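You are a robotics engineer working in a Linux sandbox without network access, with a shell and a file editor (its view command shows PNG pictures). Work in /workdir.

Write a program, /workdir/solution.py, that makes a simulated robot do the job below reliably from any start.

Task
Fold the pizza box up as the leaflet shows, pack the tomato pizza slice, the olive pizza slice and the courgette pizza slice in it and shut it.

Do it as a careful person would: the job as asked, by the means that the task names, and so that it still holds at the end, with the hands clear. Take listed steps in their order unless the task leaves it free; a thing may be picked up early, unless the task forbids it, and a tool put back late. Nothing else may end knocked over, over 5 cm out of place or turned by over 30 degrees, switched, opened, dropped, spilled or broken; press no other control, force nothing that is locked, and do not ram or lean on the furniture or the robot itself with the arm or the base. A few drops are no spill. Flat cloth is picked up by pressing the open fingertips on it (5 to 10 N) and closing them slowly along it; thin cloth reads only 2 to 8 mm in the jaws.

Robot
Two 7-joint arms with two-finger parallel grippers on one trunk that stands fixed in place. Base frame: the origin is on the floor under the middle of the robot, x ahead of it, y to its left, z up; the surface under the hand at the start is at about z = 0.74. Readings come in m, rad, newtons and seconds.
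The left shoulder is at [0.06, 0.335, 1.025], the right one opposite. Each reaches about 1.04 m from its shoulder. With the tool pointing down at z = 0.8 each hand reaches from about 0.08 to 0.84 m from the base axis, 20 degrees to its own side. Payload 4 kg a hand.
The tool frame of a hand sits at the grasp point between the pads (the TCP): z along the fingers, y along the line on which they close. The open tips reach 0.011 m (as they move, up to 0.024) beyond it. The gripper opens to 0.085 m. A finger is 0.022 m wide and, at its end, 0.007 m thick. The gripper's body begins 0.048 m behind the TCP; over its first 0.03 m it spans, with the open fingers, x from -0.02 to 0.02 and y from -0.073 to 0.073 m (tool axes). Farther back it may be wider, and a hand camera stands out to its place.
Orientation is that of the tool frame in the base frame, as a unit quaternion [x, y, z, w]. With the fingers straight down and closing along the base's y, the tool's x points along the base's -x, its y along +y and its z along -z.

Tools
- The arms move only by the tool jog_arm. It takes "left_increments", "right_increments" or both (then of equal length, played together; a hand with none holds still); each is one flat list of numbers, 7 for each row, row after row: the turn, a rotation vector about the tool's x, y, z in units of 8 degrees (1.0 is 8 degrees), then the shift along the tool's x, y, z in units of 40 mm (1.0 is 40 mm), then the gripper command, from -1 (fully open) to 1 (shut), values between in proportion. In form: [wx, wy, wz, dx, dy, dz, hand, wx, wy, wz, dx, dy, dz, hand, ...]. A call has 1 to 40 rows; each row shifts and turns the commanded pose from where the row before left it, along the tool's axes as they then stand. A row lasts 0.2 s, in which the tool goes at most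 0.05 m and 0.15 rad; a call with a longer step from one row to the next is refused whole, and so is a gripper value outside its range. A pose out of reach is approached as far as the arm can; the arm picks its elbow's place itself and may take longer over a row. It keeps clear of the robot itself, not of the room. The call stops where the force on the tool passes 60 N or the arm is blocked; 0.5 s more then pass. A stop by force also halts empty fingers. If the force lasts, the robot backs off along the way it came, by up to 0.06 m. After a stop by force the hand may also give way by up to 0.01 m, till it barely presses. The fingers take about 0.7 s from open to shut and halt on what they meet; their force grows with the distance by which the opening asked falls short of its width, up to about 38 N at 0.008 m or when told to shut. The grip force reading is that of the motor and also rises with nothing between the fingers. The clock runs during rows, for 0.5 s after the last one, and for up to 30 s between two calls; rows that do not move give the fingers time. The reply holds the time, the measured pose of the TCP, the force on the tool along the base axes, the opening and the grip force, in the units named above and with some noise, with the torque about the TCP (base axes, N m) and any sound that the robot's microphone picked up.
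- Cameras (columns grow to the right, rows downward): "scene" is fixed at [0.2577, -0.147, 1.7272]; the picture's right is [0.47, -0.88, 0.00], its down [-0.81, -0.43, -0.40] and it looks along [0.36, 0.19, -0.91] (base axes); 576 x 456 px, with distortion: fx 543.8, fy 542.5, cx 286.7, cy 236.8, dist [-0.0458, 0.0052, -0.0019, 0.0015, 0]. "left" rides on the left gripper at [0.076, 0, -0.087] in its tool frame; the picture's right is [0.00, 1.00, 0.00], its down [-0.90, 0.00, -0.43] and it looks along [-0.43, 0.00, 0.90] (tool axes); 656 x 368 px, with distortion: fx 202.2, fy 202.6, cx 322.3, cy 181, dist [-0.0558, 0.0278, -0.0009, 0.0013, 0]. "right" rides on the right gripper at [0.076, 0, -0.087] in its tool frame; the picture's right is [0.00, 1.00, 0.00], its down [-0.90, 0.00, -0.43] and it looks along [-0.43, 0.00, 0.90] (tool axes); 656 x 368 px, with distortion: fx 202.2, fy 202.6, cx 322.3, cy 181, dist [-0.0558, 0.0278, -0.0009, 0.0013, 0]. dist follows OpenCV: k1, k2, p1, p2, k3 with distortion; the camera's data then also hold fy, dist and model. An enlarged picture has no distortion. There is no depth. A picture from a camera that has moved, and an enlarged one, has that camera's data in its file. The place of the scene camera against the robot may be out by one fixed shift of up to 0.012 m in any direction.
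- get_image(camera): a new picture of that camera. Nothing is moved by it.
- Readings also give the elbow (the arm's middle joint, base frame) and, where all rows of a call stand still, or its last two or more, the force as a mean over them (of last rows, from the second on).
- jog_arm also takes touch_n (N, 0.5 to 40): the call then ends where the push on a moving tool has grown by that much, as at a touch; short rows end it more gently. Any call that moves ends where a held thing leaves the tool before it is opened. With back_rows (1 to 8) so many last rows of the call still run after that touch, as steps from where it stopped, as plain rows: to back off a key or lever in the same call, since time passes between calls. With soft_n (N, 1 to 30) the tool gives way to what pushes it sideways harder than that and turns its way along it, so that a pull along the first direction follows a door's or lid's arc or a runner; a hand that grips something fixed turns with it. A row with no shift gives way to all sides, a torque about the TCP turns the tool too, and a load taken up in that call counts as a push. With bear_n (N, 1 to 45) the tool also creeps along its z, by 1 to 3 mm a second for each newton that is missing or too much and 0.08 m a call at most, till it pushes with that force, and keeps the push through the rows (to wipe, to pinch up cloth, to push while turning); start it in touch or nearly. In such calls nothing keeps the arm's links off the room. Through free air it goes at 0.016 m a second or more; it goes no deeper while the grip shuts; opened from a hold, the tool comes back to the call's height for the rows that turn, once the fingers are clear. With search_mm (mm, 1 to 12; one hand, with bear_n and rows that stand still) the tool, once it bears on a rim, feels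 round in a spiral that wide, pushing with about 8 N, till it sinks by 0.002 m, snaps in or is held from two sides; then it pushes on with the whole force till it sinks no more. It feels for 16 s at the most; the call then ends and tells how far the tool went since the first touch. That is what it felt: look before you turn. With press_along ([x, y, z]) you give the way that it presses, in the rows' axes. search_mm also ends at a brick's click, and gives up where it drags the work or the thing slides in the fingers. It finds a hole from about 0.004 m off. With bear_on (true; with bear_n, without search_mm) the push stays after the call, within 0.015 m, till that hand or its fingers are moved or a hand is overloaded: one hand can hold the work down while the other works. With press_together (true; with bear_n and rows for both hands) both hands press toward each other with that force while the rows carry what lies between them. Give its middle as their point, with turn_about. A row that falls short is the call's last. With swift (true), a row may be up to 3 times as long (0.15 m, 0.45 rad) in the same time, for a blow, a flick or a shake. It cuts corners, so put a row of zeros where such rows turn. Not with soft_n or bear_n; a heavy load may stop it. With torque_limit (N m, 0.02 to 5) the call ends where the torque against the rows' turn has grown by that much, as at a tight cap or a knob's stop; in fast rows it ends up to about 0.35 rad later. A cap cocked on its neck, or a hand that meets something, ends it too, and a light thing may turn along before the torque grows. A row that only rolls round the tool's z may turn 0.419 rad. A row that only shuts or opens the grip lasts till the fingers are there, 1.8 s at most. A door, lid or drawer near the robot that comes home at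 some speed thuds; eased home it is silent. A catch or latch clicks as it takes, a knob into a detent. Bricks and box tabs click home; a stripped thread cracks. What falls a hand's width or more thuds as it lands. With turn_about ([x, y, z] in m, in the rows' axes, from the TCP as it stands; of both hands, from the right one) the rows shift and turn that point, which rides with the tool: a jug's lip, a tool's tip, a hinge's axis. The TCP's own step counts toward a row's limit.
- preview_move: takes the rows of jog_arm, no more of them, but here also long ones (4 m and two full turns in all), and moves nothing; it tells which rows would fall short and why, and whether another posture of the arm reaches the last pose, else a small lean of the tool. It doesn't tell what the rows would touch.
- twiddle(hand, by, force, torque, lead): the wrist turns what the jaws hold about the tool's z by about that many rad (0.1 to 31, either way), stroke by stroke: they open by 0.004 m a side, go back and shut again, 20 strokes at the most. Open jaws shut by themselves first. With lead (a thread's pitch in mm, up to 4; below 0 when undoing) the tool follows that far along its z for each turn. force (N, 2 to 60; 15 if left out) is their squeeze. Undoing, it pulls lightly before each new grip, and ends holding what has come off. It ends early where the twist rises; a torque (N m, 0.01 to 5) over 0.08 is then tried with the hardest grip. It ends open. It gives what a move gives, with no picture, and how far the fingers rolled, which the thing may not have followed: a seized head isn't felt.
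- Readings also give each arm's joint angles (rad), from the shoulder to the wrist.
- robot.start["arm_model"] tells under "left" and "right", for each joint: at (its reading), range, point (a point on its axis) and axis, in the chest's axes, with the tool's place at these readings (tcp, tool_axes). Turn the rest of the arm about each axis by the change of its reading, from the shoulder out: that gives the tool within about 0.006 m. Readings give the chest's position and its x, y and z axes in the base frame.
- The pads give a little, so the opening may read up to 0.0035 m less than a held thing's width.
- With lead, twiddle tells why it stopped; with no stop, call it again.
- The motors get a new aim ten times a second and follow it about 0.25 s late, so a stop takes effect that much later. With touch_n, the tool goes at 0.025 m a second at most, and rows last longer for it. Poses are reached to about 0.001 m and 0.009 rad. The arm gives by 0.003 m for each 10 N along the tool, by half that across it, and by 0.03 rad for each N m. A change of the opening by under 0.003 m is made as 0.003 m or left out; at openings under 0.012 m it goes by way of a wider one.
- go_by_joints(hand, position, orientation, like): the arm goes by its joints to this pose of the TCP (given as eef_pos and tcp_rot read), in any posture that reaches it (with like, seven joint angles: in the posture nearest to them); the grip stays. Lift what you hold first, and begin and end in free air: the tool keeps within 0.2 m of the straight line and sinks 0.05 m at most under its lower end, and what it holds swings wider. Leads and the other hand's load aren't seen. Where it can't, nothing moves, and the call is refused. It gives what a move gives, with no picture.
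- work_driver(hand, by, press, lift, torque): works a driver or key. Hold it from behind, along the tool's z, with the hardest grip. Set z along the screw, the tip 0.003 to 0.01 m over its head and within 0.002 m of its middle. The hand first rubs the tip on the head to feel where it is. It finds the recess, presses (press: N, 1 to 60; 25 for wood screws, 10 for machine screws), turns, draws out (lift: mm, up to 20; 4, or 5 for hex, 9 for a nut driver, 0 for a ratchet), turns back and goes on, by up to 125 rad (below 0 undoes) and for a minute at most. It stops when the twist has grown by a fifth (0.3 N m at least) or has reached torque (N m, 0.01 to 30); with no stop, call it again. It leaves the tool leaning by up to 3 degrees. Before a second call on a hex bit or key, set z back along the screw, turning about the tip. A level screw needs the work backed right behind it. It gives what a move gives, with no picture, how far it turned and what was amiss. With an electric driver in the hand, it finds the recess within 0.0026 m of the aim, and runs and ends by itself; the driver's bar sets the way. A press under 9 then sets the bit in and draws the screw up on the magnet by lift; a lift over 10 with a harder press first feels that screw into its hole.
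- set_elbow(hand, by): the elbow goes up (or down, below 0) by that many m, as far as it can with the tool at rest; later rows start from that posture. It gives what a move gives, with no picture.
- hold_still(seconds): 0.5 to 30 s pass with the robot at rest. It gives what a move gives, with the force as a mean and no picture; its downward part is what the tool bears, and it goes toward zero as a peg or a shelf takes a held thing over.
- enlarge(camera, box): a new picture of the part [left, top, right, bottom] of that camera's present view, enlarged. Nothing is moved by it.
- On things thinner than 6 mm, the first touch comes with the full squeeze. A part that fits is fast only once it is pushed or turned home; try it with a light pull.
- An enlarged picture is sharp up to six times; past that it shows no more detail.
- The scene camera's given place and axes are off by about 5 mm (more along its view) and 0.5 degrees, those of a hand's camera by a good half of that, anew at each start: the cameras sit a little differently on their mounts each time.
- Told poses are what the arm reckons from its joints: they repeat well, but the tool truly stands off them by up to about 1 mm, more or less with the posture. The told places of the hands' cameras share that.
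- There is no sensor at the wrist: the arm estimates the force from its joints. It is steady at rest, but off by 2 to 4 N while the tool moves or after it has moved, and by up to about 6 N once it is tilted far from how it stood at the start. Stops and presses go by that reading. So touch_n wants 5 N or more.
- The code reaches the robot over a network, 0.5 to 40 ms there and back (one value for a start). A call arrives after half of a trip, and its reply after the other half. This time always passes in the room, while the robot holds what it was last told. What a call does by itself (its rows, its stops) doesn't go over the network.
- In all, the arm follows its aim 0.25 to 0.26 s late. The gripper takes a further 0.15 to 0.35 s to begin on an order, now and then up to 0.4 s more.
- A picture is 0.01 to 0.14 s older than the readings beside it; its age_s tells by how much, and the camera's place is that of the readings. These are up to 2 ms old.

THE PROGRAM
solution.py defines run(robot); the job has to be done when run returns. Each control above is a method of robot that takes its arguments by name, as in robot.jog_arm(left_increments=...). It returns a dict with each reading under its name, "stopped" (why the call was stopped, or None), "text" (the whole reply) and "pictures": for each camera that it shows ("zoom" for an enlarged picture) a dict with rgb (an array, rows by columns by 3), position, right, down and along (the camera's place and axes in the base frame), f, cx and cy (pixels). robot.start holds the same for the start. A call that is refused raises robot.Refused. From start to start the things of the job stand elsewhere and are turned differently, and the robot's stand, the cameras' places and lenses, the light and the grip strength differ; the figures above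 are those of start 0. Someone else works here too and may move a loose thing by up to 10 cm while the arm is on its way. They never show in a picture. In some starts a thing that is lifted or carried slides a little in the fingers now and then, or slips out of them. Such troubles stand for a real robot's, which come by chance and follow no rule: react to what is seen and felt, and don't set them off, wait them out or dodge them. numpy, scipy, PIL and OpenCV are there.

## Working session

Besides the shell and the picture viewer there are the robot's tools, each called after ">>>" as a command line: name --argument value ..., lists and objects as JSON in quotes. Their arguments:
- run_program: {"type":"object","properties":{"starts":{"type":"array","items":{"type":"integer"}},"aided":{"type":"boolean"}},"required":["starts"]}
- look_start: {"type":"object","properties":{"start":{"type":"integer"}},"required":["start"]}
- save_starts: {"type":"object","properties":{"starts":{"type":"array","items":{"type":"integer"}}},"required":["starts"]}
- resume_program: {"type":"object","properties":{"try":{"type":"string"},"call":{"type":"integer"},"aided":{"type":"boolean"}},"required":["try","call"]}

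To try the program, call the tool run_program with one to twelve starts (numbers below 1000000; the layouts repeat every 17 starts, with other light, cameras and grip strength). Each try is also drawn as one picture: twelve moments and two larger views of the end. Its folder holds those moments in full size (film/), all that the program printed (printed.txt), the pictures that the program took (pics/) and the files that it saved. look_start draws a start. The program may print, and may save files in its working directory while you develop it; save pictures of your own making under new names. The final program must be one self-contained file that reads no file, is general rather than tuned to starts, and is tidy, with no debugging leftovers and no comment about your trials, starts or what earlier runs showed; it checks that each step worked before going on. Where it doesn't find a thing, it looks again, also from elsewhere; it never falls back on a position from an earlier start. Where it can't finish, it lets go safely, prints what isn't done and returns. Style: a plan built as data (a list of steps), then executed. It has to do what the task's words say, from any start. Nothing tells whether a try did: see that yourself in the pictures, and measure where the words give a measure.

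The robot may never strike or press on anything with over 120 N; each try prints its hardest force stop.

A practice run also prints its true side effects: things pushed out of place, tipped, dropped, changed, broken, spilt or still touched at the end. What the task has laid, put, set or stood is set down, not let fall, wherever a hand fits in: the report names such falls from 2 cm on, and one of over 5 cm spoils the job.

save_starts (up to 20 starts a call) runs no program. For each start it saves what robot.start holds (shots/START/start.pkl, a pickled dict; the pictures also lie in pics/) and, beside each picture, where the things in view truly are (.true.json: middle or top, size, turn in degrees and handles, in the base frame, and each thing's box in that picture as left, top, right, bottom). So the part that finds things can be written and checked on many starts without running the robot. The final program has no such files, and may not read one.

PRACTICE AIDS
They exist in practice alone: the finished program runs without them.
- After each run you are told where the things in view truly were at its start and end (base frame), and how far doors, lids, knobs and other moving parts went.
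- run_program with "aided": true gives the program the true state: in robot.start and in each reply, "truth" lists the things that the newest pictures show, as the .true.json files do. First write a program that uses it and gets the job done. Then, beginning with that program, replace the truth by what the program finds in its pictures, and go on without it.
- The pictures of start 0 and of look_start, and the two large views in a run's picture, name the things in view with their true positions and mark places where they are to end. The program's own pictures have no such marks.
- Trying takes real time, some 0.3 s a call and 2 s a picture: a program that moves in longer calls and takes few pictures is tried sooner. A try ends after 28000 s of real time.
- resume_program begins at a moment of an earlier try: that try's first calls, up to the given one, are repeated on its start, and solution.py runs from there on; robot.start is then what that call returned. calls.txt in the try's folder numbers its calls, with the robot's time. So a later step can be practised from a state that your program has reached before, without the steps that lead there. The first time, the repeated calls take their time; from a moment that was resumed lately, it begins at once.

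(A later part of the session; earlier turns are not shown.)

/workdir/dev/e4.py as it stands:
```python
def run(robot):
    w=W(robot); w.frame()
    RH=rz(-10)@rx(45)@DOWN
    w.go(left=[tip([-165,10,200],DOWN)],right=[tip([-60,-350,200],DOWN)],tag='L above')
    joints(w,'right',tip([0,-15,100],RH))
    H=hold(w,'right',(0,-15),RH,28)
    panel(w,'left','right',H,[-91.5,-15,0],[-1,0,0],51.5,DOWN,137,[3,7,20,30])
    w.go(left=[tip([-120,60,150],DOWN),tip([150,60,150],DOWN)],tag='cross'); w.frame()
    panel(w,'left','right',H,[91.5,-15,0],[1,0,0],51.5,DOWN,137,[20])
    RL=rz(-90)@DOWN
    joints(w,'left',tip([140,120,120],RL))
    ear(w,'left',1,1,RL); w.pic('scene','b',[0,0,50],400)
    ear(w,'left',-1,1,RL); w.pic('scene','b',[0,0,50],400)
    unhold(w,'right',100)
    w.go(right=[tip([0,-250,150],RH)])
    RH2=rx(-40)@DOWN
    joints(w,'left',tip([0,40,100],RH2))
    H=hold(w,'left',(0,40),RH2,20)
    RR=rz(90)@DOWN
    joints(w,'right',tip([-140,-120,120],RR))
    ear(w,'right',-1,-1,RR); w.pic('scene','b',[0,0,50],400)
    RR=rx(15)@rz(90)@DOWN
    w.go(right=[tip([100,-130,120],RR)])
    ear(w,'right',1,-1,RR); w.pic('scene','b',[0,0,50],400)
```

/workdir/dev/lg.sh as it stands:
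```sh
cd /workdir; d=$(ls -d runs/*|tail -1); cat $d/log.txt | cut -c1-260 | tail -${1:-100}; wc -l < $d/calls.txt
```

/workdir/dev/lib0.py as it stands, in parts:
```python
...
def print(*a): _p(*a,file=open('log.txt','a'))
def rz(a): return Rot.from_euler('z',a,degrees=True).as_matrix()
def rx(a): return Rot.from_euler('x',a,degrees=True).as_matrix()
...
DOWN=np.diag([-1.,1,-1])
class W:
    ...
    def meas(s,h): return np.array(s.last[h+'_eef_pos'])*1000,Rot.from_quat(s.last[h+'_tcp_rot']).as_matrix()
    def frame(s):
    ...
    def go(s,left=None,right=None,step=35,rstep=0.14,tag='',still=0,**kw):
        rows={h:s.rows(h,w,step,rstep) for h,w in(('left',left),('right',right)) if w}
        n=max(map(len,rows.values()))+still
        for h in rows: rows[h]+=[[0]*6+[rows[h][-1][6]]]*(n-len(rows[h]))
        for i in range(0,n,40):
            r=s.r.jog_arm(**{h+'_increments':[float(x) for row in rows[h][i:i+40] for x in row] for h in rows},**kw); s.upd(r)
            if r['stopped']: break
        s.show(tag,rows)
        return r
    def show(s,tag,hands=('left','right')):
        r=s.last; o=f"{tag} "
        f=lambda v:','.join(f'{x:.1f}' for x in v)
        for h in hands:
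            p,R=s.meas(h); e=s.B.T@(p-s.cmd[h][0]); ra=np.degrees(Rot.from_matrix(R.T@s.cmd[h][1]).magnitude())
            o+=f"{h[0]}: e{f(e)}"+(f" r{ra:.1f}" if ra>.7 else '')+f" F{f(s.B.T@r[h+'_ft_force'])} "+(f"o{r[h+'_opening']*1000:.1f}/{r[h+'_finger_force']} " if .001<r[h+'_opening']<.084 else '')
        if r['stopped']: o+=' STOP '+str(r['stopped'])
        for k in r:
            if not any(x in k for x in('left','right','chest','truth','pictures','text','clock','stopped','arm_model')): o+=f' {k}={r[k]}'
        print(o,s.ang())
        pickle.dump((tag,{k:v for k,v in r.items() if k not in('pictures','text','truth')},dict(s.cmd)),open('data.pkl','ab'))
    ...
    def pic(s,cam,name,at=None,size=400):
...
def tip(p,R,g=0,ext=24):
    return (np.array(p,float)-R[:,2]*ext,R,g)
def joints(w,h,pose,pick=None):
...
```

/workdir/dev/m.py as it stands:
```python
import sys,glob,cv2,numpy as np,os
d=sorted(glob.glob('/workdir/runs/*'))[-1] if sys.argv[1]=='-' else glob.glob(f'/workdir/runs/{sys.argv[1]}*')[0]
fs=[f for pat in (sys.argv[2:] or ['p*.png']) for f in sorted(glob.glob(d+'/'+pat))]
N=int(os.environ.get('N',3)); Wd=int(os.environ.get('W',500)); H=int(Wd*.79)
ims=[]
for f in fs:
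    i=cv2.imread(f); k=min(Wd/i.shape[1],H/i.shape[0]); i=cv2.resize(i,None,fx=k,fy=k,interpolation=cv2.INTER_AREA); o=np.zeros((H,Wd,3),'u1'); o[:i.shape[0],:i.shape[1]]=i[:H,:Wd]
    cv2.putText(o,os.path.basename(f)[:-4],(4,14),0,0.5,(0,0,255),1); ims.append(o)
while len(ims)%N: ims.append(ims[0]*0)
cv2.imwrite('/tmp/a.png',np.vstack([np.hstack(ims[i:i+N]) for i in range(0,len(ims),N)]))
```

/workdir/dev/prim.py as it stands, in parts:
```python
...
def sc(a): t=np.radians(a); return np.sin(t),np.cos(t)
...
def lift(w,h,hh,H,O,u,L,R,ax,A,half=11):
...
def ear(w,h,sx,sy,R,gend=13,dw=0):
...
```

```bash
cd /workdir; sh dev/lg.sh | grep -v -e above -e p.down -e e.start; N=4 W=420 python3 dev/m.py -
```

```text
joints r: e0.3,0.1,-0.3 F-0.2,1.6,-1.6  | 
h.press r: e2.6,1.5,27.8 r1.4 F-8.2,-9.9,30.6  | box=591,228,0.0,0
h.even r: e5.7,6.4,27.8 r2.2 F-1.0,0.4,27.8  | 
p.in l: e-8.7,-0.4,2.3 r1.3 F-16.8,-1.1,10.1 r: e14.4,6.1,28.0 r2.9 F12.5,7.8,24.7  | 
p.lift l: e-9.1,-0.1,-2.8 r1.6 F-15.8,-2.5,-0.9 r: e14.0,6.1,28.0 r2.8 F12.0,7.4,24.9  | ls=14.0
p.lift l: e-9.0,-0.3,2.7 r1.3 F-17.9,-0.4,12.9 r: e11.4,6.0,28.0 r2.6 F9.1,7.2,25.3  | ls=45.0
p.rel l: e1.1,-0.5,0.5 F-0.2,-0.2,0.5 r: e5.9,6.1,28.0 r2.2 F0.2,2.7,28.0  | ls=19.8
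p.80 l: e-0.8,-0.2,0.4 F-2.0,-0.7,0.3  | ls=83.0 box=592,228,0.0,0
over137 l: e-1.1,0.4,1.1 F-4.3,0.0,3.1  | lbe=-1.1 lfe=-1.1 ls=134.9
wait3  | lbe=-1.7 lfe=-1.7 ls=135.2
back l: e0.3,0.3,1.3 F1.4,-0.9,0.7  | lbe=-1.3 lfe=-1.3 ls=76.9
over137 l: e-0.4,-0.1,1.1 F-4.3,0.6,3.2  | lbe=-2.0 lfe=-2.0 ls=135.4
wait7  | lbe=-2.2 lfe=-2.2 ls=135.5
back l: e0.6,-0.2,0.5 F0.8,-1.0,0.4  | lbe=-1.3 lfe=-1.3 ls=80.4
over137 l: e-0.8,0.0,1.3 F-1.4,-0.6,2.3  | ls=134.8
wait20  | ls=134.7 box=592,227,0.0,0
back l: e-0.2,-0.0,0.9 F1.3,-0.4,0.8  | ls=80.4
over137 l: e-0.5,-0.1,1.2 F-2.6,0.1,3.6  | ls=134.9
wait30  | 
back l: e0.1,-0.1,0.7 F0.9,-0.8,-0.4  | ls=80.4
p.up l: e-0.3,-0.1,0.2 F1.1,0.5,-0.4  | 
cross l: e-0.6,-0.8,-0.6 F1.3,0.4,-0.4  | 
p.in l: e7.3,-0.6,3.9 r1.7 F18.0,-2.6,0.6 r: e-2.6,6.7,27.8 r1.9 F-12.5,-3.6,33.9  | rs=2.1 box=592,228,0.0,0
p.lift l: e6.0,-0.1,4.6 r1.4 F16.8,-3.0,0.7 r: e-2.1,6.8,27.8 r2.0 F-10.4,-1.7,32.0  | rs=23.0
p.lift l: e4.5,-0.3,6.4 r1.2 F11.2,-0.8,5.6 r: e0.5,6.8,27.8 r2.1 F-6.6,-0.6,30.8  | rs=51.0
p.rel l: e-1.0,-0.4,0.6 F0.2,-1.3,0.0 r: e6.1,6.7,27.9 r2.2 F-0.4,2.5,29.4  | rs=21.8
p.80 l: e0.2,-0.8,1.2 F3.8,-1.6,-1.1  | rs=82.8
over137 l: e1.0,0.3,2.0 F3.7,-0.0,1.6  | rs=133.4
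wait20  | lfe=-1.2 rs=134.1
back l: e-1.2,-0.6,-0.4 F-0.7,-1.1,-0.1  | rs=79.7
p.up l: e-0.8,0.1,0.1 F0.4,0.9,0.2  | 
joints l: e-0.2,0.2,-0.3 F0.7,0.1,-1.0  | 
e.sweep l: e-0.1,0.6,-0.6 F0.9,0.1,0.0 o60.3/0.3  | lbe=-1.2 rbe=133.2 rs=78.4
e.pinch l: e0.4,0.7,-0.2 F1.3,-0.0,1.6 o11.6/0.8  | rbe=166.2 rs=89.1
e.open l: e0.2,0.5,-0.3 F-0.9,0.9,0.8 o60.3/0.2  | rbe=133.3 rs=77.5
e.back l: e-0.0,-0.8,-0.1 F0.8,-0.5,-0.3 o60.3/0.0  | rbe=87.4 rs=76.6
e.up l: e-0.3,-0.4,0.7 F0.9,-0.1,0.0 o60.3/0.1  | 
e.sweep l: e0.1,0.0,0.1 F1.3,-0.2,-0.4 o60.3/0.8  | lbe=133.7 ls=80.6
e.pinch l: e-0.6,0.0,0.2 F-0.6,-0.7,0.6 o11.6/1.2  | lbe=166.1 ls=89.8
e.open l: e-0.1,0.1,0.4 F0.3,0.5,-0.5 o60.0/0.1  | lbe=133.4 ls=79.3
e.back l: e-0.1,-0.3,0.6 F-0.3,0.8,-0.9 o60.0/0.0  | lbe=86.4 ls=77.2
e.up l: e0.1,0.2,-0.0 F0.8,0.7,-0.6 o60.0/0.0  | 
unhold r: e-0.2,-0.2,-0.3 F-0.4,3.2,-1.5  | box=591,227,0.0,0
 r: e0.1,-1.2,0.1 F0.7,1.0,0.3  | 
joints l: e0.3,-0.0,-0.1 F1.8,1.7,-0.7 o60.0/0.1  | 
h.press l: e0.6,-0.2,19.6 r0.9 F-7.0,2.7,34.3  | 
h.even l: e3.6,-0.9,19.7 r1.2 F-1.4,0.6,33.2  | 
joints r: e-0.1,-0.2,-0.1 F0.9,2.2,-0.8  | box=592,227,0.0,0
e.sweep r: e0.3,0.5,-0.3 F-1.2,1.3,0.2 o60.0/0.3  | lfe=134.9 ls=79.8 rbe=87.3
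e.pinch r: e0.2,-0.1,-0.2 F-1.2,3.7,1.0 o13.6/1.1  | lfe=163.9 ls=89.0
e.open r: e-0.0,-0.3,0.5 F-0.8,0.0,1.4 o60.9/0.0  | lfe=133.7 ls=78.7
e.back r: e0.0,-0.5,-0.0 F1.1,0.5,-0.7 o60.3/0.0  | lfe=86.6 ls=77.5
e.up r: e0.0,0.1,0.2 F1.4,1.8,-1.7 o60.3/0.1  | 
 r: e0.3,-0.9,0.9 F-0.1,1.2,-1.3  | 
e.sweep r: e-60.2,-9.1,98.7 F0.0,1.5,0.5 o60.0/0.0  | 
e.pinch r: e-59.7,-8.6,99.0 F0.0,2.7,-1.5 o12.8/0.1  | 
e.open r: e-59.6,-8.9,98.9 F-1.1,1.8,-0.1 o60.3/0.1  | 
e.back r: e-60.2,-8.4,98.4 F1.3,2.2,0.5 o60.3/0.1  | 
e.up r: e-61.5,-8.5,99.4 F-1.0,1.0,0.2 o60.3/0.1  | 
75
```

View /tmp/a.png

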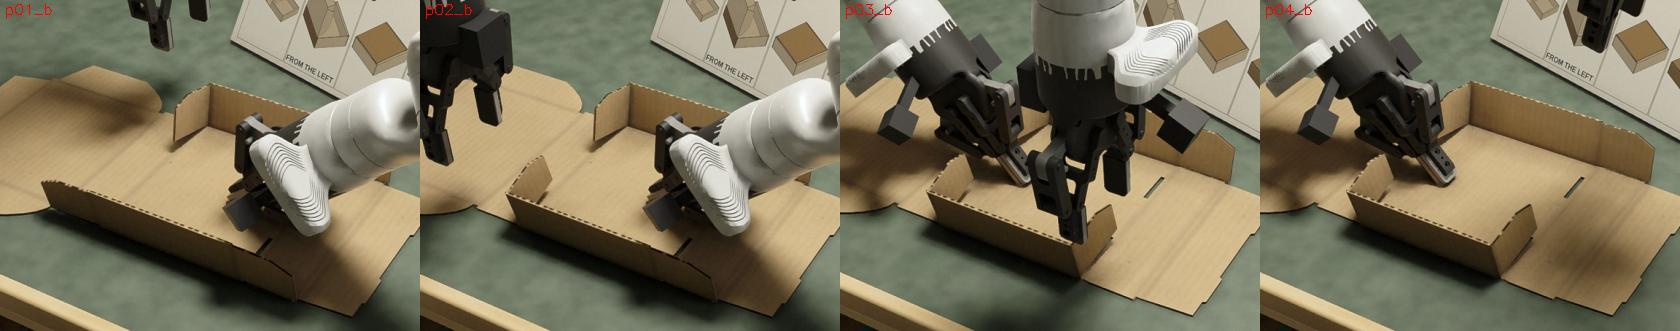

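```bash
cd /workdir
cat > dev/mk.sh <<'E'
cd /workdir; cat dev/lib0.py dev/kin.py dev/prim.py dev/$1.py > solution.py
[ -n "$2" ] && python3 - $2 $3 >> solution.py <<'P'
import sys,glob,pickle
d=glob.glob(f'runs/{sys.argv[1]}*')[0]
t=[float(l.split()[1]) for l in open(d+'/calls.txt') if l.split()[0]==sys.argv[2]][0]
f=open(d+'/data.pkl','rb')
while 1:
    try: e=pickle.load(f)
    except EOFError: break
    if e[1]['clock']<=t+.05: b=e
print('CMD=',{h:(p.tolist(),R.tolist()) for h,(p,R) in b[2].items()},'#',b[0])
P
true
E
python3 - <<'E'
s=open('/workdir/dev/lib0.py').read()
s=s.replace("        s.g={h:","        if 'CMD' in globals(): s.cmd={h:(np.array(p),np.array(R)) for h,(p,R) in CMD.items()}\n        s.g={h:",1)
s=s.replace("        s.show(tag,rows)\n","""        s.show(tag,rows)
        for h in rows:
            if np.linalg.norm(s.meas(h)[0]-s.cmd[h][0])>45: print('RESET',h); s.cmd[h]=s.meas(h)
""")
s=s.replace('''o=f"{tag} "''','''o=f"{r['clock']:.0f} {tag} "''')
open('/workdir/dev/lib0.py','w').write(s)
E
cat > dev/e5.py <<'E'
def run(robot):
    w=W(robot); w.frame()
    w.cmd['right']=w.meas('right')
    RR=rx(30)@rz(90)@DOWN
    joints(w,'right',tip([120,-130,120],RR))
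    w.C+=w.B@[0,5,0]
    ear(w,'right',1,-1,RR); w.frame()
    p=w.B.T@(w.cmd['left'][0]-w.C); RH=w.B.T@w.cmd['left'][1]
    H=lambda v=(0,0,0):[(p+v,RH,0)]
    R=rz(90)@DOWN
    joints(w,'right',tip([0,-210,100],R))
    T=lift(w,'right','left',H,[0,-81.5,0],[0,-1,0],106.5,R,5,[1,2,3,4,5,6,8,10,12,14,16,18,20,23,26,29,32,35])
    w.pic('scene','b',[0,-60,50],300)
    w.go(right=[T(106*sc(a)[1]-2,max(3,106*sc(a)[0]-18)) for a in (15,20,30,40,50,60,70)],step=8,tag='f.70',still=2)
    w.go(right=[T(60,60)],step=8,tag='f.rel',still=2)
    w.pic('scene','b',[0,-60,50],300)
    w.go(right=[T(100,80)],tag='f.rel',still=2)
E
sh dev/mk.sh e5 012 75; tail -1 solution.py | cut -c1-100; tail -3 runs/012*/calls.txt
```

```text
CMD= {'left': ([587.9718827420069, 282.9633245102688, 744.5511303278278], [[-0.9999834052902749, -0.
73 256.7 s jog_arm
74 257.8 s jog_arm
75 257.8 s enlarge
```

>>> resume_program --try "012_start11" --call 73 --aided true

```text
start 11: the program ran to its end; ended at 296 s after 20 calls; force stops 0; side effects: pizza box is still touched; picture: runs/013_start11/film.png
truly, at the start (base frame, m): pizza box middle [0.589, 0.226, 0.741], turned 0.0 degrees; tomato pizza slice middle [0.524, -0.095, 0.762], turned -154.0 degrees; pizza box inside top [0.589, 0.227, 0.743], turned 0.0 degrees; olive pizza slice middle [0.555, -0.167, 0.762], turned -160.0 degrees; courgette pizza slice middle [0.585, -0.239, 0.762], turned -160.0 degrees; pizza board middle [0.555, -0.167, 0.746], turned -157.0 degrees; pizza box back wall middle [0.589, 0.333, 0.741], turned to -0.0 degrees (shut 90.0, open 0.0); pizza box left back ear middle [0.472, 0.332, 0.741], turned to 0.0 degrees (shut 90.0, open 0.0); pizza box left side middle [0.472, 0.225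, 0.741], turned to 0.0 degrees (shut 90.0, open 0.0); pizza box lid middle [0.588, 0.435, 0.741], turned to 0.0 degrees (shut 90.0, open 0.0); pizza box left lid wing middle [0.482, 0.438, 0.741], turned to 0.0 degrees (shut 90.0, open 0.0); pizza box right back ear middle [0.706, 0.333, 0.741], turned to 0.0 degrees (shut 90.0, open 0.0); pizza box right side middle [0.706, 0.226, 0.741], turned to 0.0 degrees (shut 90.0, open 0.0); pizza box right lid wing middle [0.695, 0.439, 0.741], turned to 0.0 degrees (shut 90.0, open 0.0); pizza box front wall middle [0.59, 0.118, 0.741], turned to -0.0 degrees (shut 90.0, open 0.0); pizza box left front ear middle [0.473, 0.118, 0.741], turned to -0.0 degrees (shut 90.0, open 0.0)
truly, at the end (base frame, m): pizza box middle [0.592, 0.227, 0.741], turned 0.0 degrees; tomato pizza slice middle [0.524, -0.095, 0.762], turned -154.0 degrees; pizza box inside top [0.592, 0.228, 0.743], turned 0.0 degrees; olive pizza slice middle [0.555, -0.167, 0.762], turned -160.0 degrees; courgette pizza slice middle [0.585, -0.239, 0.762], turned -160.0 degrees; pizza box back wall middle [0.591, 0.334, 0.742], turned to 0.0 degrees (shut 90.0, open 0.0); pizza box right back ear middle [0.661, 0.307, 0.773], turned to 87.3 degrees (shut 90.0, open 0.0); pizza box left back ear middle [0.522, 0.306, 0.773], turned to 86.4 degrees (shut 90.0, open 0.0); pizza box inner wall middle [0.593, 0.062, 0.742], turned to -0.3 degrees (shut 90.0, open 0.0); pizza box right side middle [0.689, 0.227, 0.766], turned to 76.4 degrees (shut 90.0, open 0.0); pizza box left side middle [0.495, 0.226, 0.767], turned to 77.5 degrees (shut 90.0, open 0.0); pizza box wall top middle [0.593, 0.091, 0.742], turned to -0.3 degrees (shut 90.0, open 0.0); pizza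 box front wall middle [0.592, 0.119, 0.742], turned to 0.8 degrees (shut 90.0, open 0.0); pizza box left front ear middle [0.524, 0.146, 0.773], turned to 86.6 degrees (shut 90.0, open 0.0); pizza box right front ear middle [0.661, 0.147, 0.773], turned to 87.2 degrees (shut 90.0, open 0.0); pizza box lid middle [0.591, 0.436, 0.742], turned to -0.0 degrees (shut 90.0, open 0.0)
truly, parts that move: pizza box back wall turns from 90 (shut) to 0 (open) degrees: -0 at the start, -0 to -0 on the way, 0 at the end; pizza box left back ear turns from 90 (shut) to 0 (open) degrees: 0 at the start, -2.2 to 166.1 on the way, 86.4 at the end; pizza box left side turns from 90 (shut) to 0 (open) degrees: 0 at the start, 0 to 135.5 on the way, 77.5 at the end; pizza box lid turns from 90 (shut) to 0 (open) degrees: 0 at the start, 0 to 0 on the way, -0 at the end; pizza box left lid wing turns from 90 (shut) to 0 (open) degrees: 0 at the start, 0 to 0 on the way, 0 at the end; pizza box right back ear turns from 90 (shut) to 0 (open) degrees: 0 at the start, 0 to 166.2 on the way, 87.3 at the end; pizza box right side turns from 90 (shut) to 0 (open) degrees: 0 at the start, 0 to 134.1 on the way, 76.4 at the end; pizza box right lid wing turns from 90 (shut) to 0 (open) degrees: 0 at the start, 0 to 0 on the way, 0 at the end
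```

```bash
cd /workdir; sh dev/lg.sh | grep -v -e above -e p.down -e e.start; N=4 W=420 python3 dev/m.py -
```

```text
260 joints r: e0.9,-0.5,-0.2 F-0.4,0.3,0.9 o60.3/0.0  | lbe=86.4 lfe=86.6 ls=77.5 rbe=87.3 rs=76.6 box=592,227,0.0,0
RESET right
266 e.sweep r: e-0.9,-0.6,0.5 F0.1,1.2,-0.3 o60.3/0.0  | rfe=134.2 rs=78.7
268 e.pinch r: e0.1,-0.9,-0.0 F-2.3,1.9,1.4 o13.3/0.5  | rfe=164.8 rs=88.9
269 e.open r: e-0.3,-0.5,0.4 F0.7,2.6,-0.6 o60.0/0.0  | rfe=134.8 rs=78.0
272 e.back r: e-0.0,-1.1,0.0 F0.2,2.5,-0.4 o59.7/0.1  | rfe=87.2 rs=76.4
273 e.up r: e0.1,-1.4,-0.3 F-1.0,0.6,0.0 o59.7/0.0  | 
276 joints r: e0.1,-0.4,0.7 F2.0,1.8,1.2 o59.7/0.0  | 
280 p.in l: e4.3,3.9,19.5 F-2.1,8.5,33.8 r: e0.3,-4.8,1.9 r0.8 F-4.5,-6.6,5.2  | 
282 p.lift l: e4.4,3.8,19.5 F-2.3,8.6,33.8 r: e0.3,-4.8,-1.1 r0.8 F-2.1,-4.8,2.3  | fw=6.5 iw=4.6 wt=5.2
285 p.lift l: e4.4,3.0,19.5 r0.8 F-1.1,7.0,33.5 r: e-0.4,0.4,0.1 F-1.7,0.4,-1.3  | fw=0.8 iw=0 wt=0
288 p.rel l: e4.4,-1.0,19.5 r1.1 F1.0,0.8,32.9 r: e0.5,0.2,0.2 F0.2,2.0,0.1  | 
293 f.70 r: e0.1,0.4,0.2 F-0.7,0.3,-0.9  | 
295 f.rel r: e0.3,0.4,0.2 F0.2,0.5,-0.6  | 
296 f.rel r: e-0.0,-0.0,0.3 F0.9,2.0,0.0  | 
93
```

```bash
cd /workdir; ls; ls dev; cat dev/lib0.py; cat dev/kin.py | cut -c1-220; cat dev/prim.py; cat dev/e4.py; cat dev/e5.py; cat dev/mk.sh dev/lg.sh dev/m.py
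```

```text
dev
pics
runs
shots
solution.py
start0
e1.py
e2.py
e3.py
e4.py
e5.py
kin.py
lg.sh
lib0.py
m.py
mk.sh
ortho_raw.png
prim.py
dev/kin.py FK accurate to 0.5mm. Reach pointing down ~730mm from shoulder (60,+-335). Measured TCP includes deflection (contact = pose error; ~2.5N/mm along tool, 1.5 across). closed tip touches table at TCP z=764.0
sh dev/lg.sh prints log.txt of last run (print is redirected). Lifting a flat panel by friction on its edge with 3N fails (only 1.5deg).
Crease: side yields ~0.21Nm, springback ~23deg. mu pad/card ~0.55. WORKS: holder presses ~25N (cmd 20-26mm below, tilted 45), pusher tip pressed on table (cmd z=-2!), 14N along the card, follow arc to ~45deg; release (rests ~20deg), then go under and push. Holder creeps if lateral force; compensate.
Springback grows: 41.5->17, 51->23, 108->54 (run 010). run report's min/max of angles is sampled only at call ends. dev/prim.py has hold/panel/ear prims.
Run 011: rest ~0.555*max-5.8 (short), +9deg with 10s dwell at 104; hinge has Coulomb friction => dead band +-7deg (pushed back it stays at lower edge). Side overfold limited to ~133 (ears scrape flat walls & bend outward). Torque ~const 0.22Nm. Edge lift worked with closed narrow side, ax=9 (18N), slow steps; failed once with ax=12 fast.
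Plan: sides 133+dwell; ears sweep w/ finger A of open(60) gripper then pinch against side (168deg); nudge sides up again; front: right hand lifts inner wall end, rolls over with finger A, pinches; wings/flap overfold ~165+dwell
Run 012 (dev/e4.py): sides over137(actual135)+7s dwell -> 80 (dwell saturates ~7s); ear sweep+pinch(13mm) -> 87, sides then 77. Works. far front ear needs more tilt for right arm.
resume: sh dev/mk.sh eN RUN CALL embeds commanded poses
import numpy as np, cv2, pickle
from scipy.spatial.transform import Rotation as Rot, Slerp
np.set_printoptions(precision=1,suppress=True,linewidth=200)
_p=print
def print(*a): _p(*a,file=open('log.txt','a'))
def rz(a): return Rot.from_euler('z',a,degrees=True).as_matrix()
def rx(a): return Rot.from_euler('x',a,degrees=True).as_matrix()
def ry(a): return Rot.from_euler('y',a,degrees=True).as_matrix()
DOWN=np.diag([-1.,1,-1])
class W:
    def __init__(s,robot):
        s.r=robot; s.last=robot.start; s.T={}; s.n=0
        s.upd(robot.start)
        s.cmd={h:s.meas(h) for h in('left','right')}
        if 'CMD' in globals(): s.cmd={h:(np.array(p),np.array(R)) for h,(p,R) in CMD.items()}
        s.g={h:(85 if s.last[h+'_opening']>0.084 else 0 if s.last[h+'_opening']<0.002 else s.last[h+'_opening']*1000) for h in('left','right')}
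    def upd(s,r):
        if 'left_eef_pos' in r: s.last=r
        s.now={}
        for t in r.get('truth',[]): s.T[t['name']]=t; s.now[t['name']]=t
    def meas(s,h): return np.array(s.last[h+'_eef_pos'])*1000,Rot.from_quat(s.last[h+'_tcp_rot']).as_matrix()
    def frame(s):
        b=s.T['pizza box']; s.C=np.array(b['centre'])*1000; s.C[2]=740; s.B=rz(b['yaw'])
        pv={'left side':(-91.5,0),'right side':(91.5,0),'front wall':(0,-81.5),'back wall':(0,81.5)}
        A=[(0,0)];Q=[s.C[:2].copy()]
        for k,v in pv.items():
            if 'pizza box '+k in s.now: A.append(v); Q.append(np.array(s.now['pizza box '+k]['pivot'][:2])*1000)
        if len(A)>3:
            A=np.array(A)@[1,1j];Q=np.array(Q)@[1,1j]; z=np.vdot(A-A.mean(),Q-Q.mean()); z/=abs(z); c=Q.mean()-z*A.mean()
            s.C[:2]=c.real,c.imag; s.B=rz(np.degrees(np.angle(z)))
    def rows(s,h,way,step,rstep):
        p,R=s.cmd[h]; g=s.g[h]; out=[]
        for w in way:
            p1=s.C+s.B@np.array(w[0],float); R1=s.B@w[1]; g=w[2] if len(w)>2 else g
            rv=Rot.from_matrix(R.T@R1).as_rotvec()
            n=int(max(1,np.ceil(np.linalg.norm(p1-p)/step),np.ceil(np.linalg.norm(rv)/rstep)))
            d=(p1-p)/n
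            for i in range(n):
                out.append(list(np.degrees(rv/n)/8)+list(R.T@d/40)+[1-2*g/85]); R=R@Rot.from_rotvec(rv/n).as_matrix(); p=p+d
        s.cmd[h]=(p,R); s.g[h]=g
        return out
    def go(s,left=None,right=None,step=35,rstep=0.14,tag='',still=0,**kw):
        rows={h:s.rows(h,w,step,rstep) for h,w in(('left',left),('right',right)) if w}
        n=max(map(len,rows.values()))+still
        for h in rows: rows[h]+=[[0]*6+[rows[h][-1][6]]]*(n-len(rows[h]))
        for i in range(0,n,40):
            r=s.r.jog_arm(**{h+'_increments':[float(x) for row in rows[h][i:i+40] for x in row] for h in rows},**kw); s.upd(r)
            if r['stopped']: break
        s.show(tag,rows)
        for h in rows:
            if np.linalg.norm(s.meas(h)[0]-s.cmd[h][0])>45: print('RESET',h); s.cmd[h]=s.meas(h)
        return r
    def show(s,tag,hands=('left','right')):
        r=s.last; o=f"{r['clock']:.0f} {tag} "
        f=lambda v:','.join(f'{x:.1f}' for x in v)
        for h in hands:
            p,R=s.meas(h); e=s.B.T@(p-s.cmd[h][0]); ra=np.degrees(Rot.from_matrix(R.T@s.cmd[h][1]).magnitude())
            o+=f"{h[0]}: e{f(e)}"+(f" r{ra:.1f}" if ra>.7 else '')+f" F{f(s.B.T@r[h+'_ft_force'])} "+(f"o{r[h+'_opening']*1000:.1f}/{r[h+'_finger_force']} " if .001<r[h+'_opening']<.084 else '')
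        if r['stopped']: o+=' STOP '+str(r['stopped'])
        for k in r:
            if not any(x in k for x in('left','right','chest','truth','pictures','text','clock','stopped','arm_model')): o+=f' {k}={r[k]}'
        print(o,s.ang())
        pickle.dump((tag,{k:v for k,v in r.items() if k not in('pictures','text','truth')},dict(s.cmd)),open('data.pkl','ab'))
    def ang(s):
        b=s.now.get('pizza box'); d={''.join(w[0] for w in k.split()[2:]):round(t['now'],1) if abs(t['now'])>.4 else 0 for k,t in sorted(s.now.items()) if 'now' in t}
        if b: d['box']=f"{b['centre'][0]*1000:.0f},{b['centre'][1]*1000:.0f},{b['yaw']},{b['tilt']}"
        if not hasattr(s,'old'): s.old={}
        o=' '.join(f'{k}={v}' for k,v in d.items() if s.old.get(k,0)!=v); s.old.update(d); return '| '+o
    def pic(s,cam,name,at=None,size=400):
        if at is None: r=s.r.get_image(camera=cam); p=r['pictures'][cam]
        else:
            if not hasattr(s,'sc'): s.sc=s.r.get_image(camera='scene')['pictures']['scene']
            c=s.sc; D=(s.C+s.B@np.array(at,float))/1000-c['position']; z=D@c['along']
            u=c['f']*(D@c['right'])/z+c['cx']; v=c['f']*(D@c['down'])/z+c['cy']; w=c['f']*size/2000/z
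            r=s.r.enlarge(camera='scene',box=[int(max(0,u-w)),int(max(0,v-w*.79)),int(min(576,u+w)),int(min(456,v+w*.79))]); p=r['pictures']['zoom']
        s.upd(r); s.n+=1
        cv2.imwrite(f'p{s.n:02d}_{name}.png',cv2.cvtColor(p['rgb'],cv2.COLOR_RGB2BGR))
        pickle.dump((p,{k:v for k,v in s.last.items() if k!='pictures'},s.T),open(f'p{s.n:02d}_{name}.pkl','wb'))
def tip(p,R,g=0,ext=24):
    return (np.array(p,float)-R[:,2]*ext,R,g)
def joints(w,h,pose,pick=None):
    K=Kin(MODEL,h)
    p=w.C+w.B@pose[0]; R=w.B@pose[1]; sg=1 if h=='left' else -1
    def sc(q):
        P=K.fk(q)[2]; d=P[5]-P[1]; n=np.cross([0,0,1],d); n/=np.linalg.norm(n)
        return min(K.margin(q),0.6)+0.15*min(3.05-abs(q[6]),2)+0.15*min(3.05-abs(q[4]),1.5)+min(0,sg*(P[3]-P[1])@n)/200+min(0,P[3][2]-1050)/200
    q=max(K.postures(p,R,60),key=sc)
    r=w.r.go_by_joints(hand=h,position=list(p/1000),orientation=list(Rot.from_matrix(R).as_quat()),like=list(q)); w.upd(r); w.cmd[h]=(p,R)
    w.show('joints',[h])
def ext(g): return 11+np.sqrt(57.5**2-(g/2-5.7)**2)-44
def fing(p,R,g,side):
    return (np.array(p,float)-R[:,2]*ext(g)-side*R[:,1]*g/2,R,g)
def rodr(a,t):
    K=np.array([[0,-a[2],a[1]],[a[2],0,-a[0]],[-a[1],a[0],0]])
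    return np.eye(3)+np.sin(t)*K+(1-np.cos(t))*K@K
class Kin:
    def __init__(s,start,h):
        m=start['arm_model'][h]; A=np.array(start['chest axes']).T; c=np.array(start['chest position'])
        s.q0=np.array(m['at']); s.lo,s.hi=np.array(m['range']).T
        s.P=(np.array(m['point'])@A.T+c)*1000; s.A=np.array(m['axis'])@A.T; s.A/=np.linalg.norm(s.A,axis=1)[:,None]
        s.t=(A@m['tcp']+c)*1000; s.R=A@np.array(m['tool_axes']).T
    def fk(s,q):
        R=np.eye(3); t=np.zeros(3); P=np.zeros((7,3)); A=np.zeros((7,3))
        for i in range(7):
            P[i]=R@s.P[i]+t; A[i]=R@s.A[i]
            R=R@rodr(s.A[i],q[i]-s.q0[i]); t=P[i]-R@s.P[i]
        return R@s.t+t,R@s.R,P,A
    def ik(s,q,p,R,n=30):
        q=np.array(q,float)
        for _ in range(n):
            t,Q,P,A=s.fk(q)
            e=np.r_[(p-t)/1000,0.3*Rot.from_matrix(R@Q.T).as_rotvec()]
            if np.linalg.norm(e)<3e-4: return q
            J=np.vstack([np.cross(A,t-P).T/1000,0.3*A.T])
            d=J.T@np.linalg.solve(J@J.T+1e-4*np.eye(6),e)
            q+=d*min(1,0.5/np.abs(d).max())
        return None
    def margin(s,q): return min((q-s.lo).min(),(s.hi-q).min())
    def postures(s,p,R,n=40):
        rng=np.random.default_rng(0); out=[]
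        for _ in range(n):
            q=s.ik(rng.uniform([-1.5,.2,-2.5,.6,-2.5,-1.8,-3],[1.5,1.6,1,2,2.5,1.8,3]),p,R)
            if q is None: continue
            q=(q+np.pi)%(2*np.pi)-np.pi
            if s.margin(q)>0 and q[1]>0: out.append(q)
        return out
MODEL={'arm_model': {'left': {'at': [-0.5688, 0.69447, -1.07687, 1.45944, 0.61401, 1.35211, 2.59967], 'range': [[-3.05433, 3.05433], [-2.19911, 2.19911], [-3.05433, 3.05433], [0.03491, 2.53073], [-3.05433, 3.05433], [-2.
Z=np.array([0,0,1.])
def sc(a): t=np.radians(a); return np.sin(t),np.cos(t)
def wait(w,t,h=[]): w.upd(w.r.hold_still(seconds=t)); w.show(f'wait{t}',h)
def hold(w,h,xy,R,depth,z0=6,g=0):
    P=lambda z,d=(0,0):(lambda t:(t[0],t[1],g))(tip([xy[0]+d[0],xy[1]+d[1],z],R,ext=ext(g)))
    w.go(**{h:[P(z0+10)]},tag='h.above',still=2); F0=w.B.T@w.last[h+'_ft_force']
    w.go(**{h:[P(z0-depth)]},step=5,still=2,tag='h.press'); F=w.B.T@w.last[h+'_ft_force']-F0
    d=F[:2]*0.42
    w.go(**{h:[P(z0-depth,d)]},still=2,tag='h.even'); w.frame()
    p=w.B.T@(w.cmd[h][0]-w.C)
    return lambda v=(0,0,0):[(p+v,R,g)]
def unhold(w,h,up=60):
    p,R=w.meas(h); p=w.B.T@(p-w.C); R=w.B.T@w.cmd[h][1]
    w.go(**{h:[(p+[0,0,3],R),(p+[0,0,up],R)]},step=15,tag='unhold'); w.frame()
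def lift(w,h,hh,H,O,u,L,R,ax,A,half=11):
    O=np.array(O,float);u=np.array(u,float)
    T=lambda a,z:tip(O+u*(a+half)+Z*z,R)
    def P(a,d): s,c=sc(a); return T((L-d)*c,(L-d)*s-2+3*min(a/3,1))
    w.go(**{h:[T(L+8,90),T(L+8,8)]},tag='p.above')
    w.go(**{h:[T(L+8,-2)]},step=5,tag='p.down')
    w.go(**{h:[P(0,ax)],hh:H(u*ax)},step=5,tag='p.in',still=2)
    for B in (A[:len(A)//2],A[len(A)//2:]):
        w.go(**{h:[P(a,ax) for a in B],hh:[H(u*ax*sc(a)[1])[0] for a in B]},step=16,tag='p.lift',still=2)
    w.go(**{h:[P(A[-1]*.75,4),P(A[-1]*.5,0),T(L+5,12),T(L+5,3)],hh:H()},step=6,tag='p.rel',still=2)
    return T
def panel(w,h,hh,H,O,u,L,R,over,dw,ax=9):
    T=lift(w,h,hh,H,O,u,L,R,ax,list(range(2,20,2))+list(range(20,51,3)))
    w.go(**{h:[T(L*sc(a)[1]-2,max(3,L*sc(a)[0]-16)) for a in (20,30,40,50,60,70,80)]},step=8,tag='p.80',still=2)
    def Q(o,r=L-11): s,c=sc(o); return T(r*c+1.5*s,1.5+r*s-1.5*c)
    for d in dw:
        w.go(**{h:[Q(a) for a in list(range(80,over,12))+[over]]},step=12,tag=f'over{over}',still=2)
        wait(w,d)
        w.go(**{h:[Q(a) for a in range(over,70,-12)]+[T(28,L-18)]},step=12,tag='back',still=2)
    w.go(**{h:[T(35,100)]},tag='p.up'); w.frame()
def ear(w,h,sx,sy,R,gend=13,dw=0):
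    g=60; z=25
    def G(x,y,z=z,g=g): return (np.array([sx*(x+30),sy*(y+11),z])-R[:,2]*ext(g),R,g)
    def E(a,r=40):
        s,c=sc(a); return G(100-r*s+1.5*c+14*max(0,min(1,(90-a)/30)),78.2+r*c+1.5*s+2)
    w.go(**{h:[G(130,112,100),G(130,112)]},tag='e.start')
    w.go(**{h:[E(a) for a in range(0,121,15)]+[G(57,42)]},step=12,tag='e.sweep',still=2)
    w.go(**{h:[G(57,42,g=gend)]},tag='e.pinch',still=5)
    if dw: wait(w,dw)
    w.go(**{h:[G(57,42)]},tag='e.open',still=4)
    w.go(**{h:[E(a) for a in (120,100,80,65)]},step=14,tag='e.back',still=2)
    p=E(65)
    w.go(**{h:[(p[0]+[0,0,75],R,g)]},tag='e.up')
def run(robot):
    w=W(robot); w.frame()
    RH=rz(-10)@rx(45)@DOWN
    w.go(left=[tip([-165,10,200],DOWN)],right=[tip([-60,-350,200],DOWN)],tag='L above')
    joints(w,'right',tip([0,-15,100],RH))
    H=hold(w,'right',(0,-15),RH,28)
    panel(w,'left','right',H,[-91.5,-15,0],[-1,0,0],51.5,DOWN,137,[3,7,20,30])
    w.go(left=[tip([-120,60,150],DOWN),tip([150,60,150],DOWN)],tag='cross'); w.frame()
    panel(w,'left','right',H,[91.5,-15,0],[1,0,0],51.5,DOWN,137,[20])
    RL=rz(-90)@DOWN
    joints(w,'left',tip([140,120,120],RL))
    ear(w,'left',1,1,RL); w.pic('scene','b',[0,0,50],400)
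    ear(w,'left',-1,1,RL); w.pic('scene','b',[0,0,50],400)
    unhold(w,'right',100)
    w.go(right=[tip([0,-250,150],RH)])
    RH2=rx(-40)@DOWN
    joints(w,'left',tip([0,40,100],RH2))
    H=hold(w,'left',(0,40),RH2,20)
    RR=rz(90)@DOWN
    joints(w,'right',tip([-140,-120,120],RR))
    ear(w,'right',-1,-1,RR); w.pic('scene','b',[0,0,50],400)
    RR=rx(15)@rz(90)@DOWN
    w.go(right=[tip([100,-130,120],RR)])
    ear(w,'right',1,-1,RR); w.pic('scene','b',[0,0,50],400)
def run(robot):
    w=W(robot); w.frame()
    w.cmd['right']=w.meas('right')
    RR=rx(30)@rz(90)@DOWN
    joints(w,'right',tip([120,-130,120],RR))
    w.C+=w.B@[0,5,0]
    ear(w,'right',1,-1,RR); w.frame()
    p=w.B.T@(w.cmd['left'][0]-w.C); RH=w.B.T@w.cmd['left'][1]
    H=lambda v=(0,0,0):[(p+v,RH,0)]
    R=rz(90)@DOWN
    joints(w,'right',tip([0,-210,100],R))
    T=lift(w,'right','left',H,[0,-81.5,0],[0,-1,0],106.5,R,5,[1,2,3,4,5,6,8,10,12,14,16,18,20,23,26,29,32,35])
    w.pic('scene','b',[0,-60,50],300)
    w.go(right=[T(106*sc(a)[1]-2,max(3,106*sc(a)[0]-18)) for a in (15,20,30,40,50,60,70)],step=8,tag='f.70',still=2)
    w.go(right=[T(60,60)],step=8,tag='f.rel',still=2)
    w.pic('scene','b',[0,-60,50],300)
    w.go(right=[T(100,80)],tag='f.rel',still=2)
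cd /workdir; cat dev/lib0.py dev/kin.py dev/prim.py dev/$1.py > solution.py
[ -n "$2" ] && python3 - $2 $3 >> solution.py <<'P'
import sys,glob,pickle
d=glob.glob(f'runs/{sys.argv[1]}*')[0]
t=[float(l.split()[1]) for l in open(d+'/calls.txt') if l.split()[0]==sys.argv[2]][0]
f=open(d+'/data.pkl','rb')
while 1:
    try: e=pickle.load(f)
    except EOFError: break
    if e[1]['clock']<=t+.05: b=e
print('CMD=',{h:(p.tolist(),R.tolist()) for h,(p,R) in b[2].items()},'#',b[0])
P
true
cd /workdir; d=$(ls -d runs/*|tail -1); cat $d/log.txt | cut -c1-260 | tail -${1:-100}; wc -l < $d/calls.txt
import sys,glob,cv2,numpy as np,os
d=sorted(glob.glob('/workdir/runs/*'))[-1] if sys.argv[1]=='-' else glob.glob(f'/workdir/runs/{sys.argv[1]}*')[0]
fs=[f for pat in (sys.argv[2:] or ['p*.png']) for f in sorted(glob.glob(d+'/'+pat))]
N=int(os.environ.get('N',3)); Wd=int(os.environ.get('W',500)); H=int(Wd*.79)
ims=[]
for f in fs:
    i=cv2.imread(f); k=min(Wd/i.shape[1],H/i.shape[0]); i=cv2.resize(i,None,fx=k,fy=k,interpolation=cv2.INTER_AREA); o=np.zeros((H,Wd,3),'u1'); o[:i.shape[0],:i.shape[1]]=i[:H,:Wd]
    cv2.putText(o,os.path.basename(f)[:-4],(4,14),0,0.5,(0,0,255),1); ims.append(o)
while len(ims)%N: ims.append(ims[0]*0)
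cv2.imwrite('/tmp/a.png',np.vstack([np.hstack(ims[i:i+N]) for i in range(0,len(ims),N)]))
```

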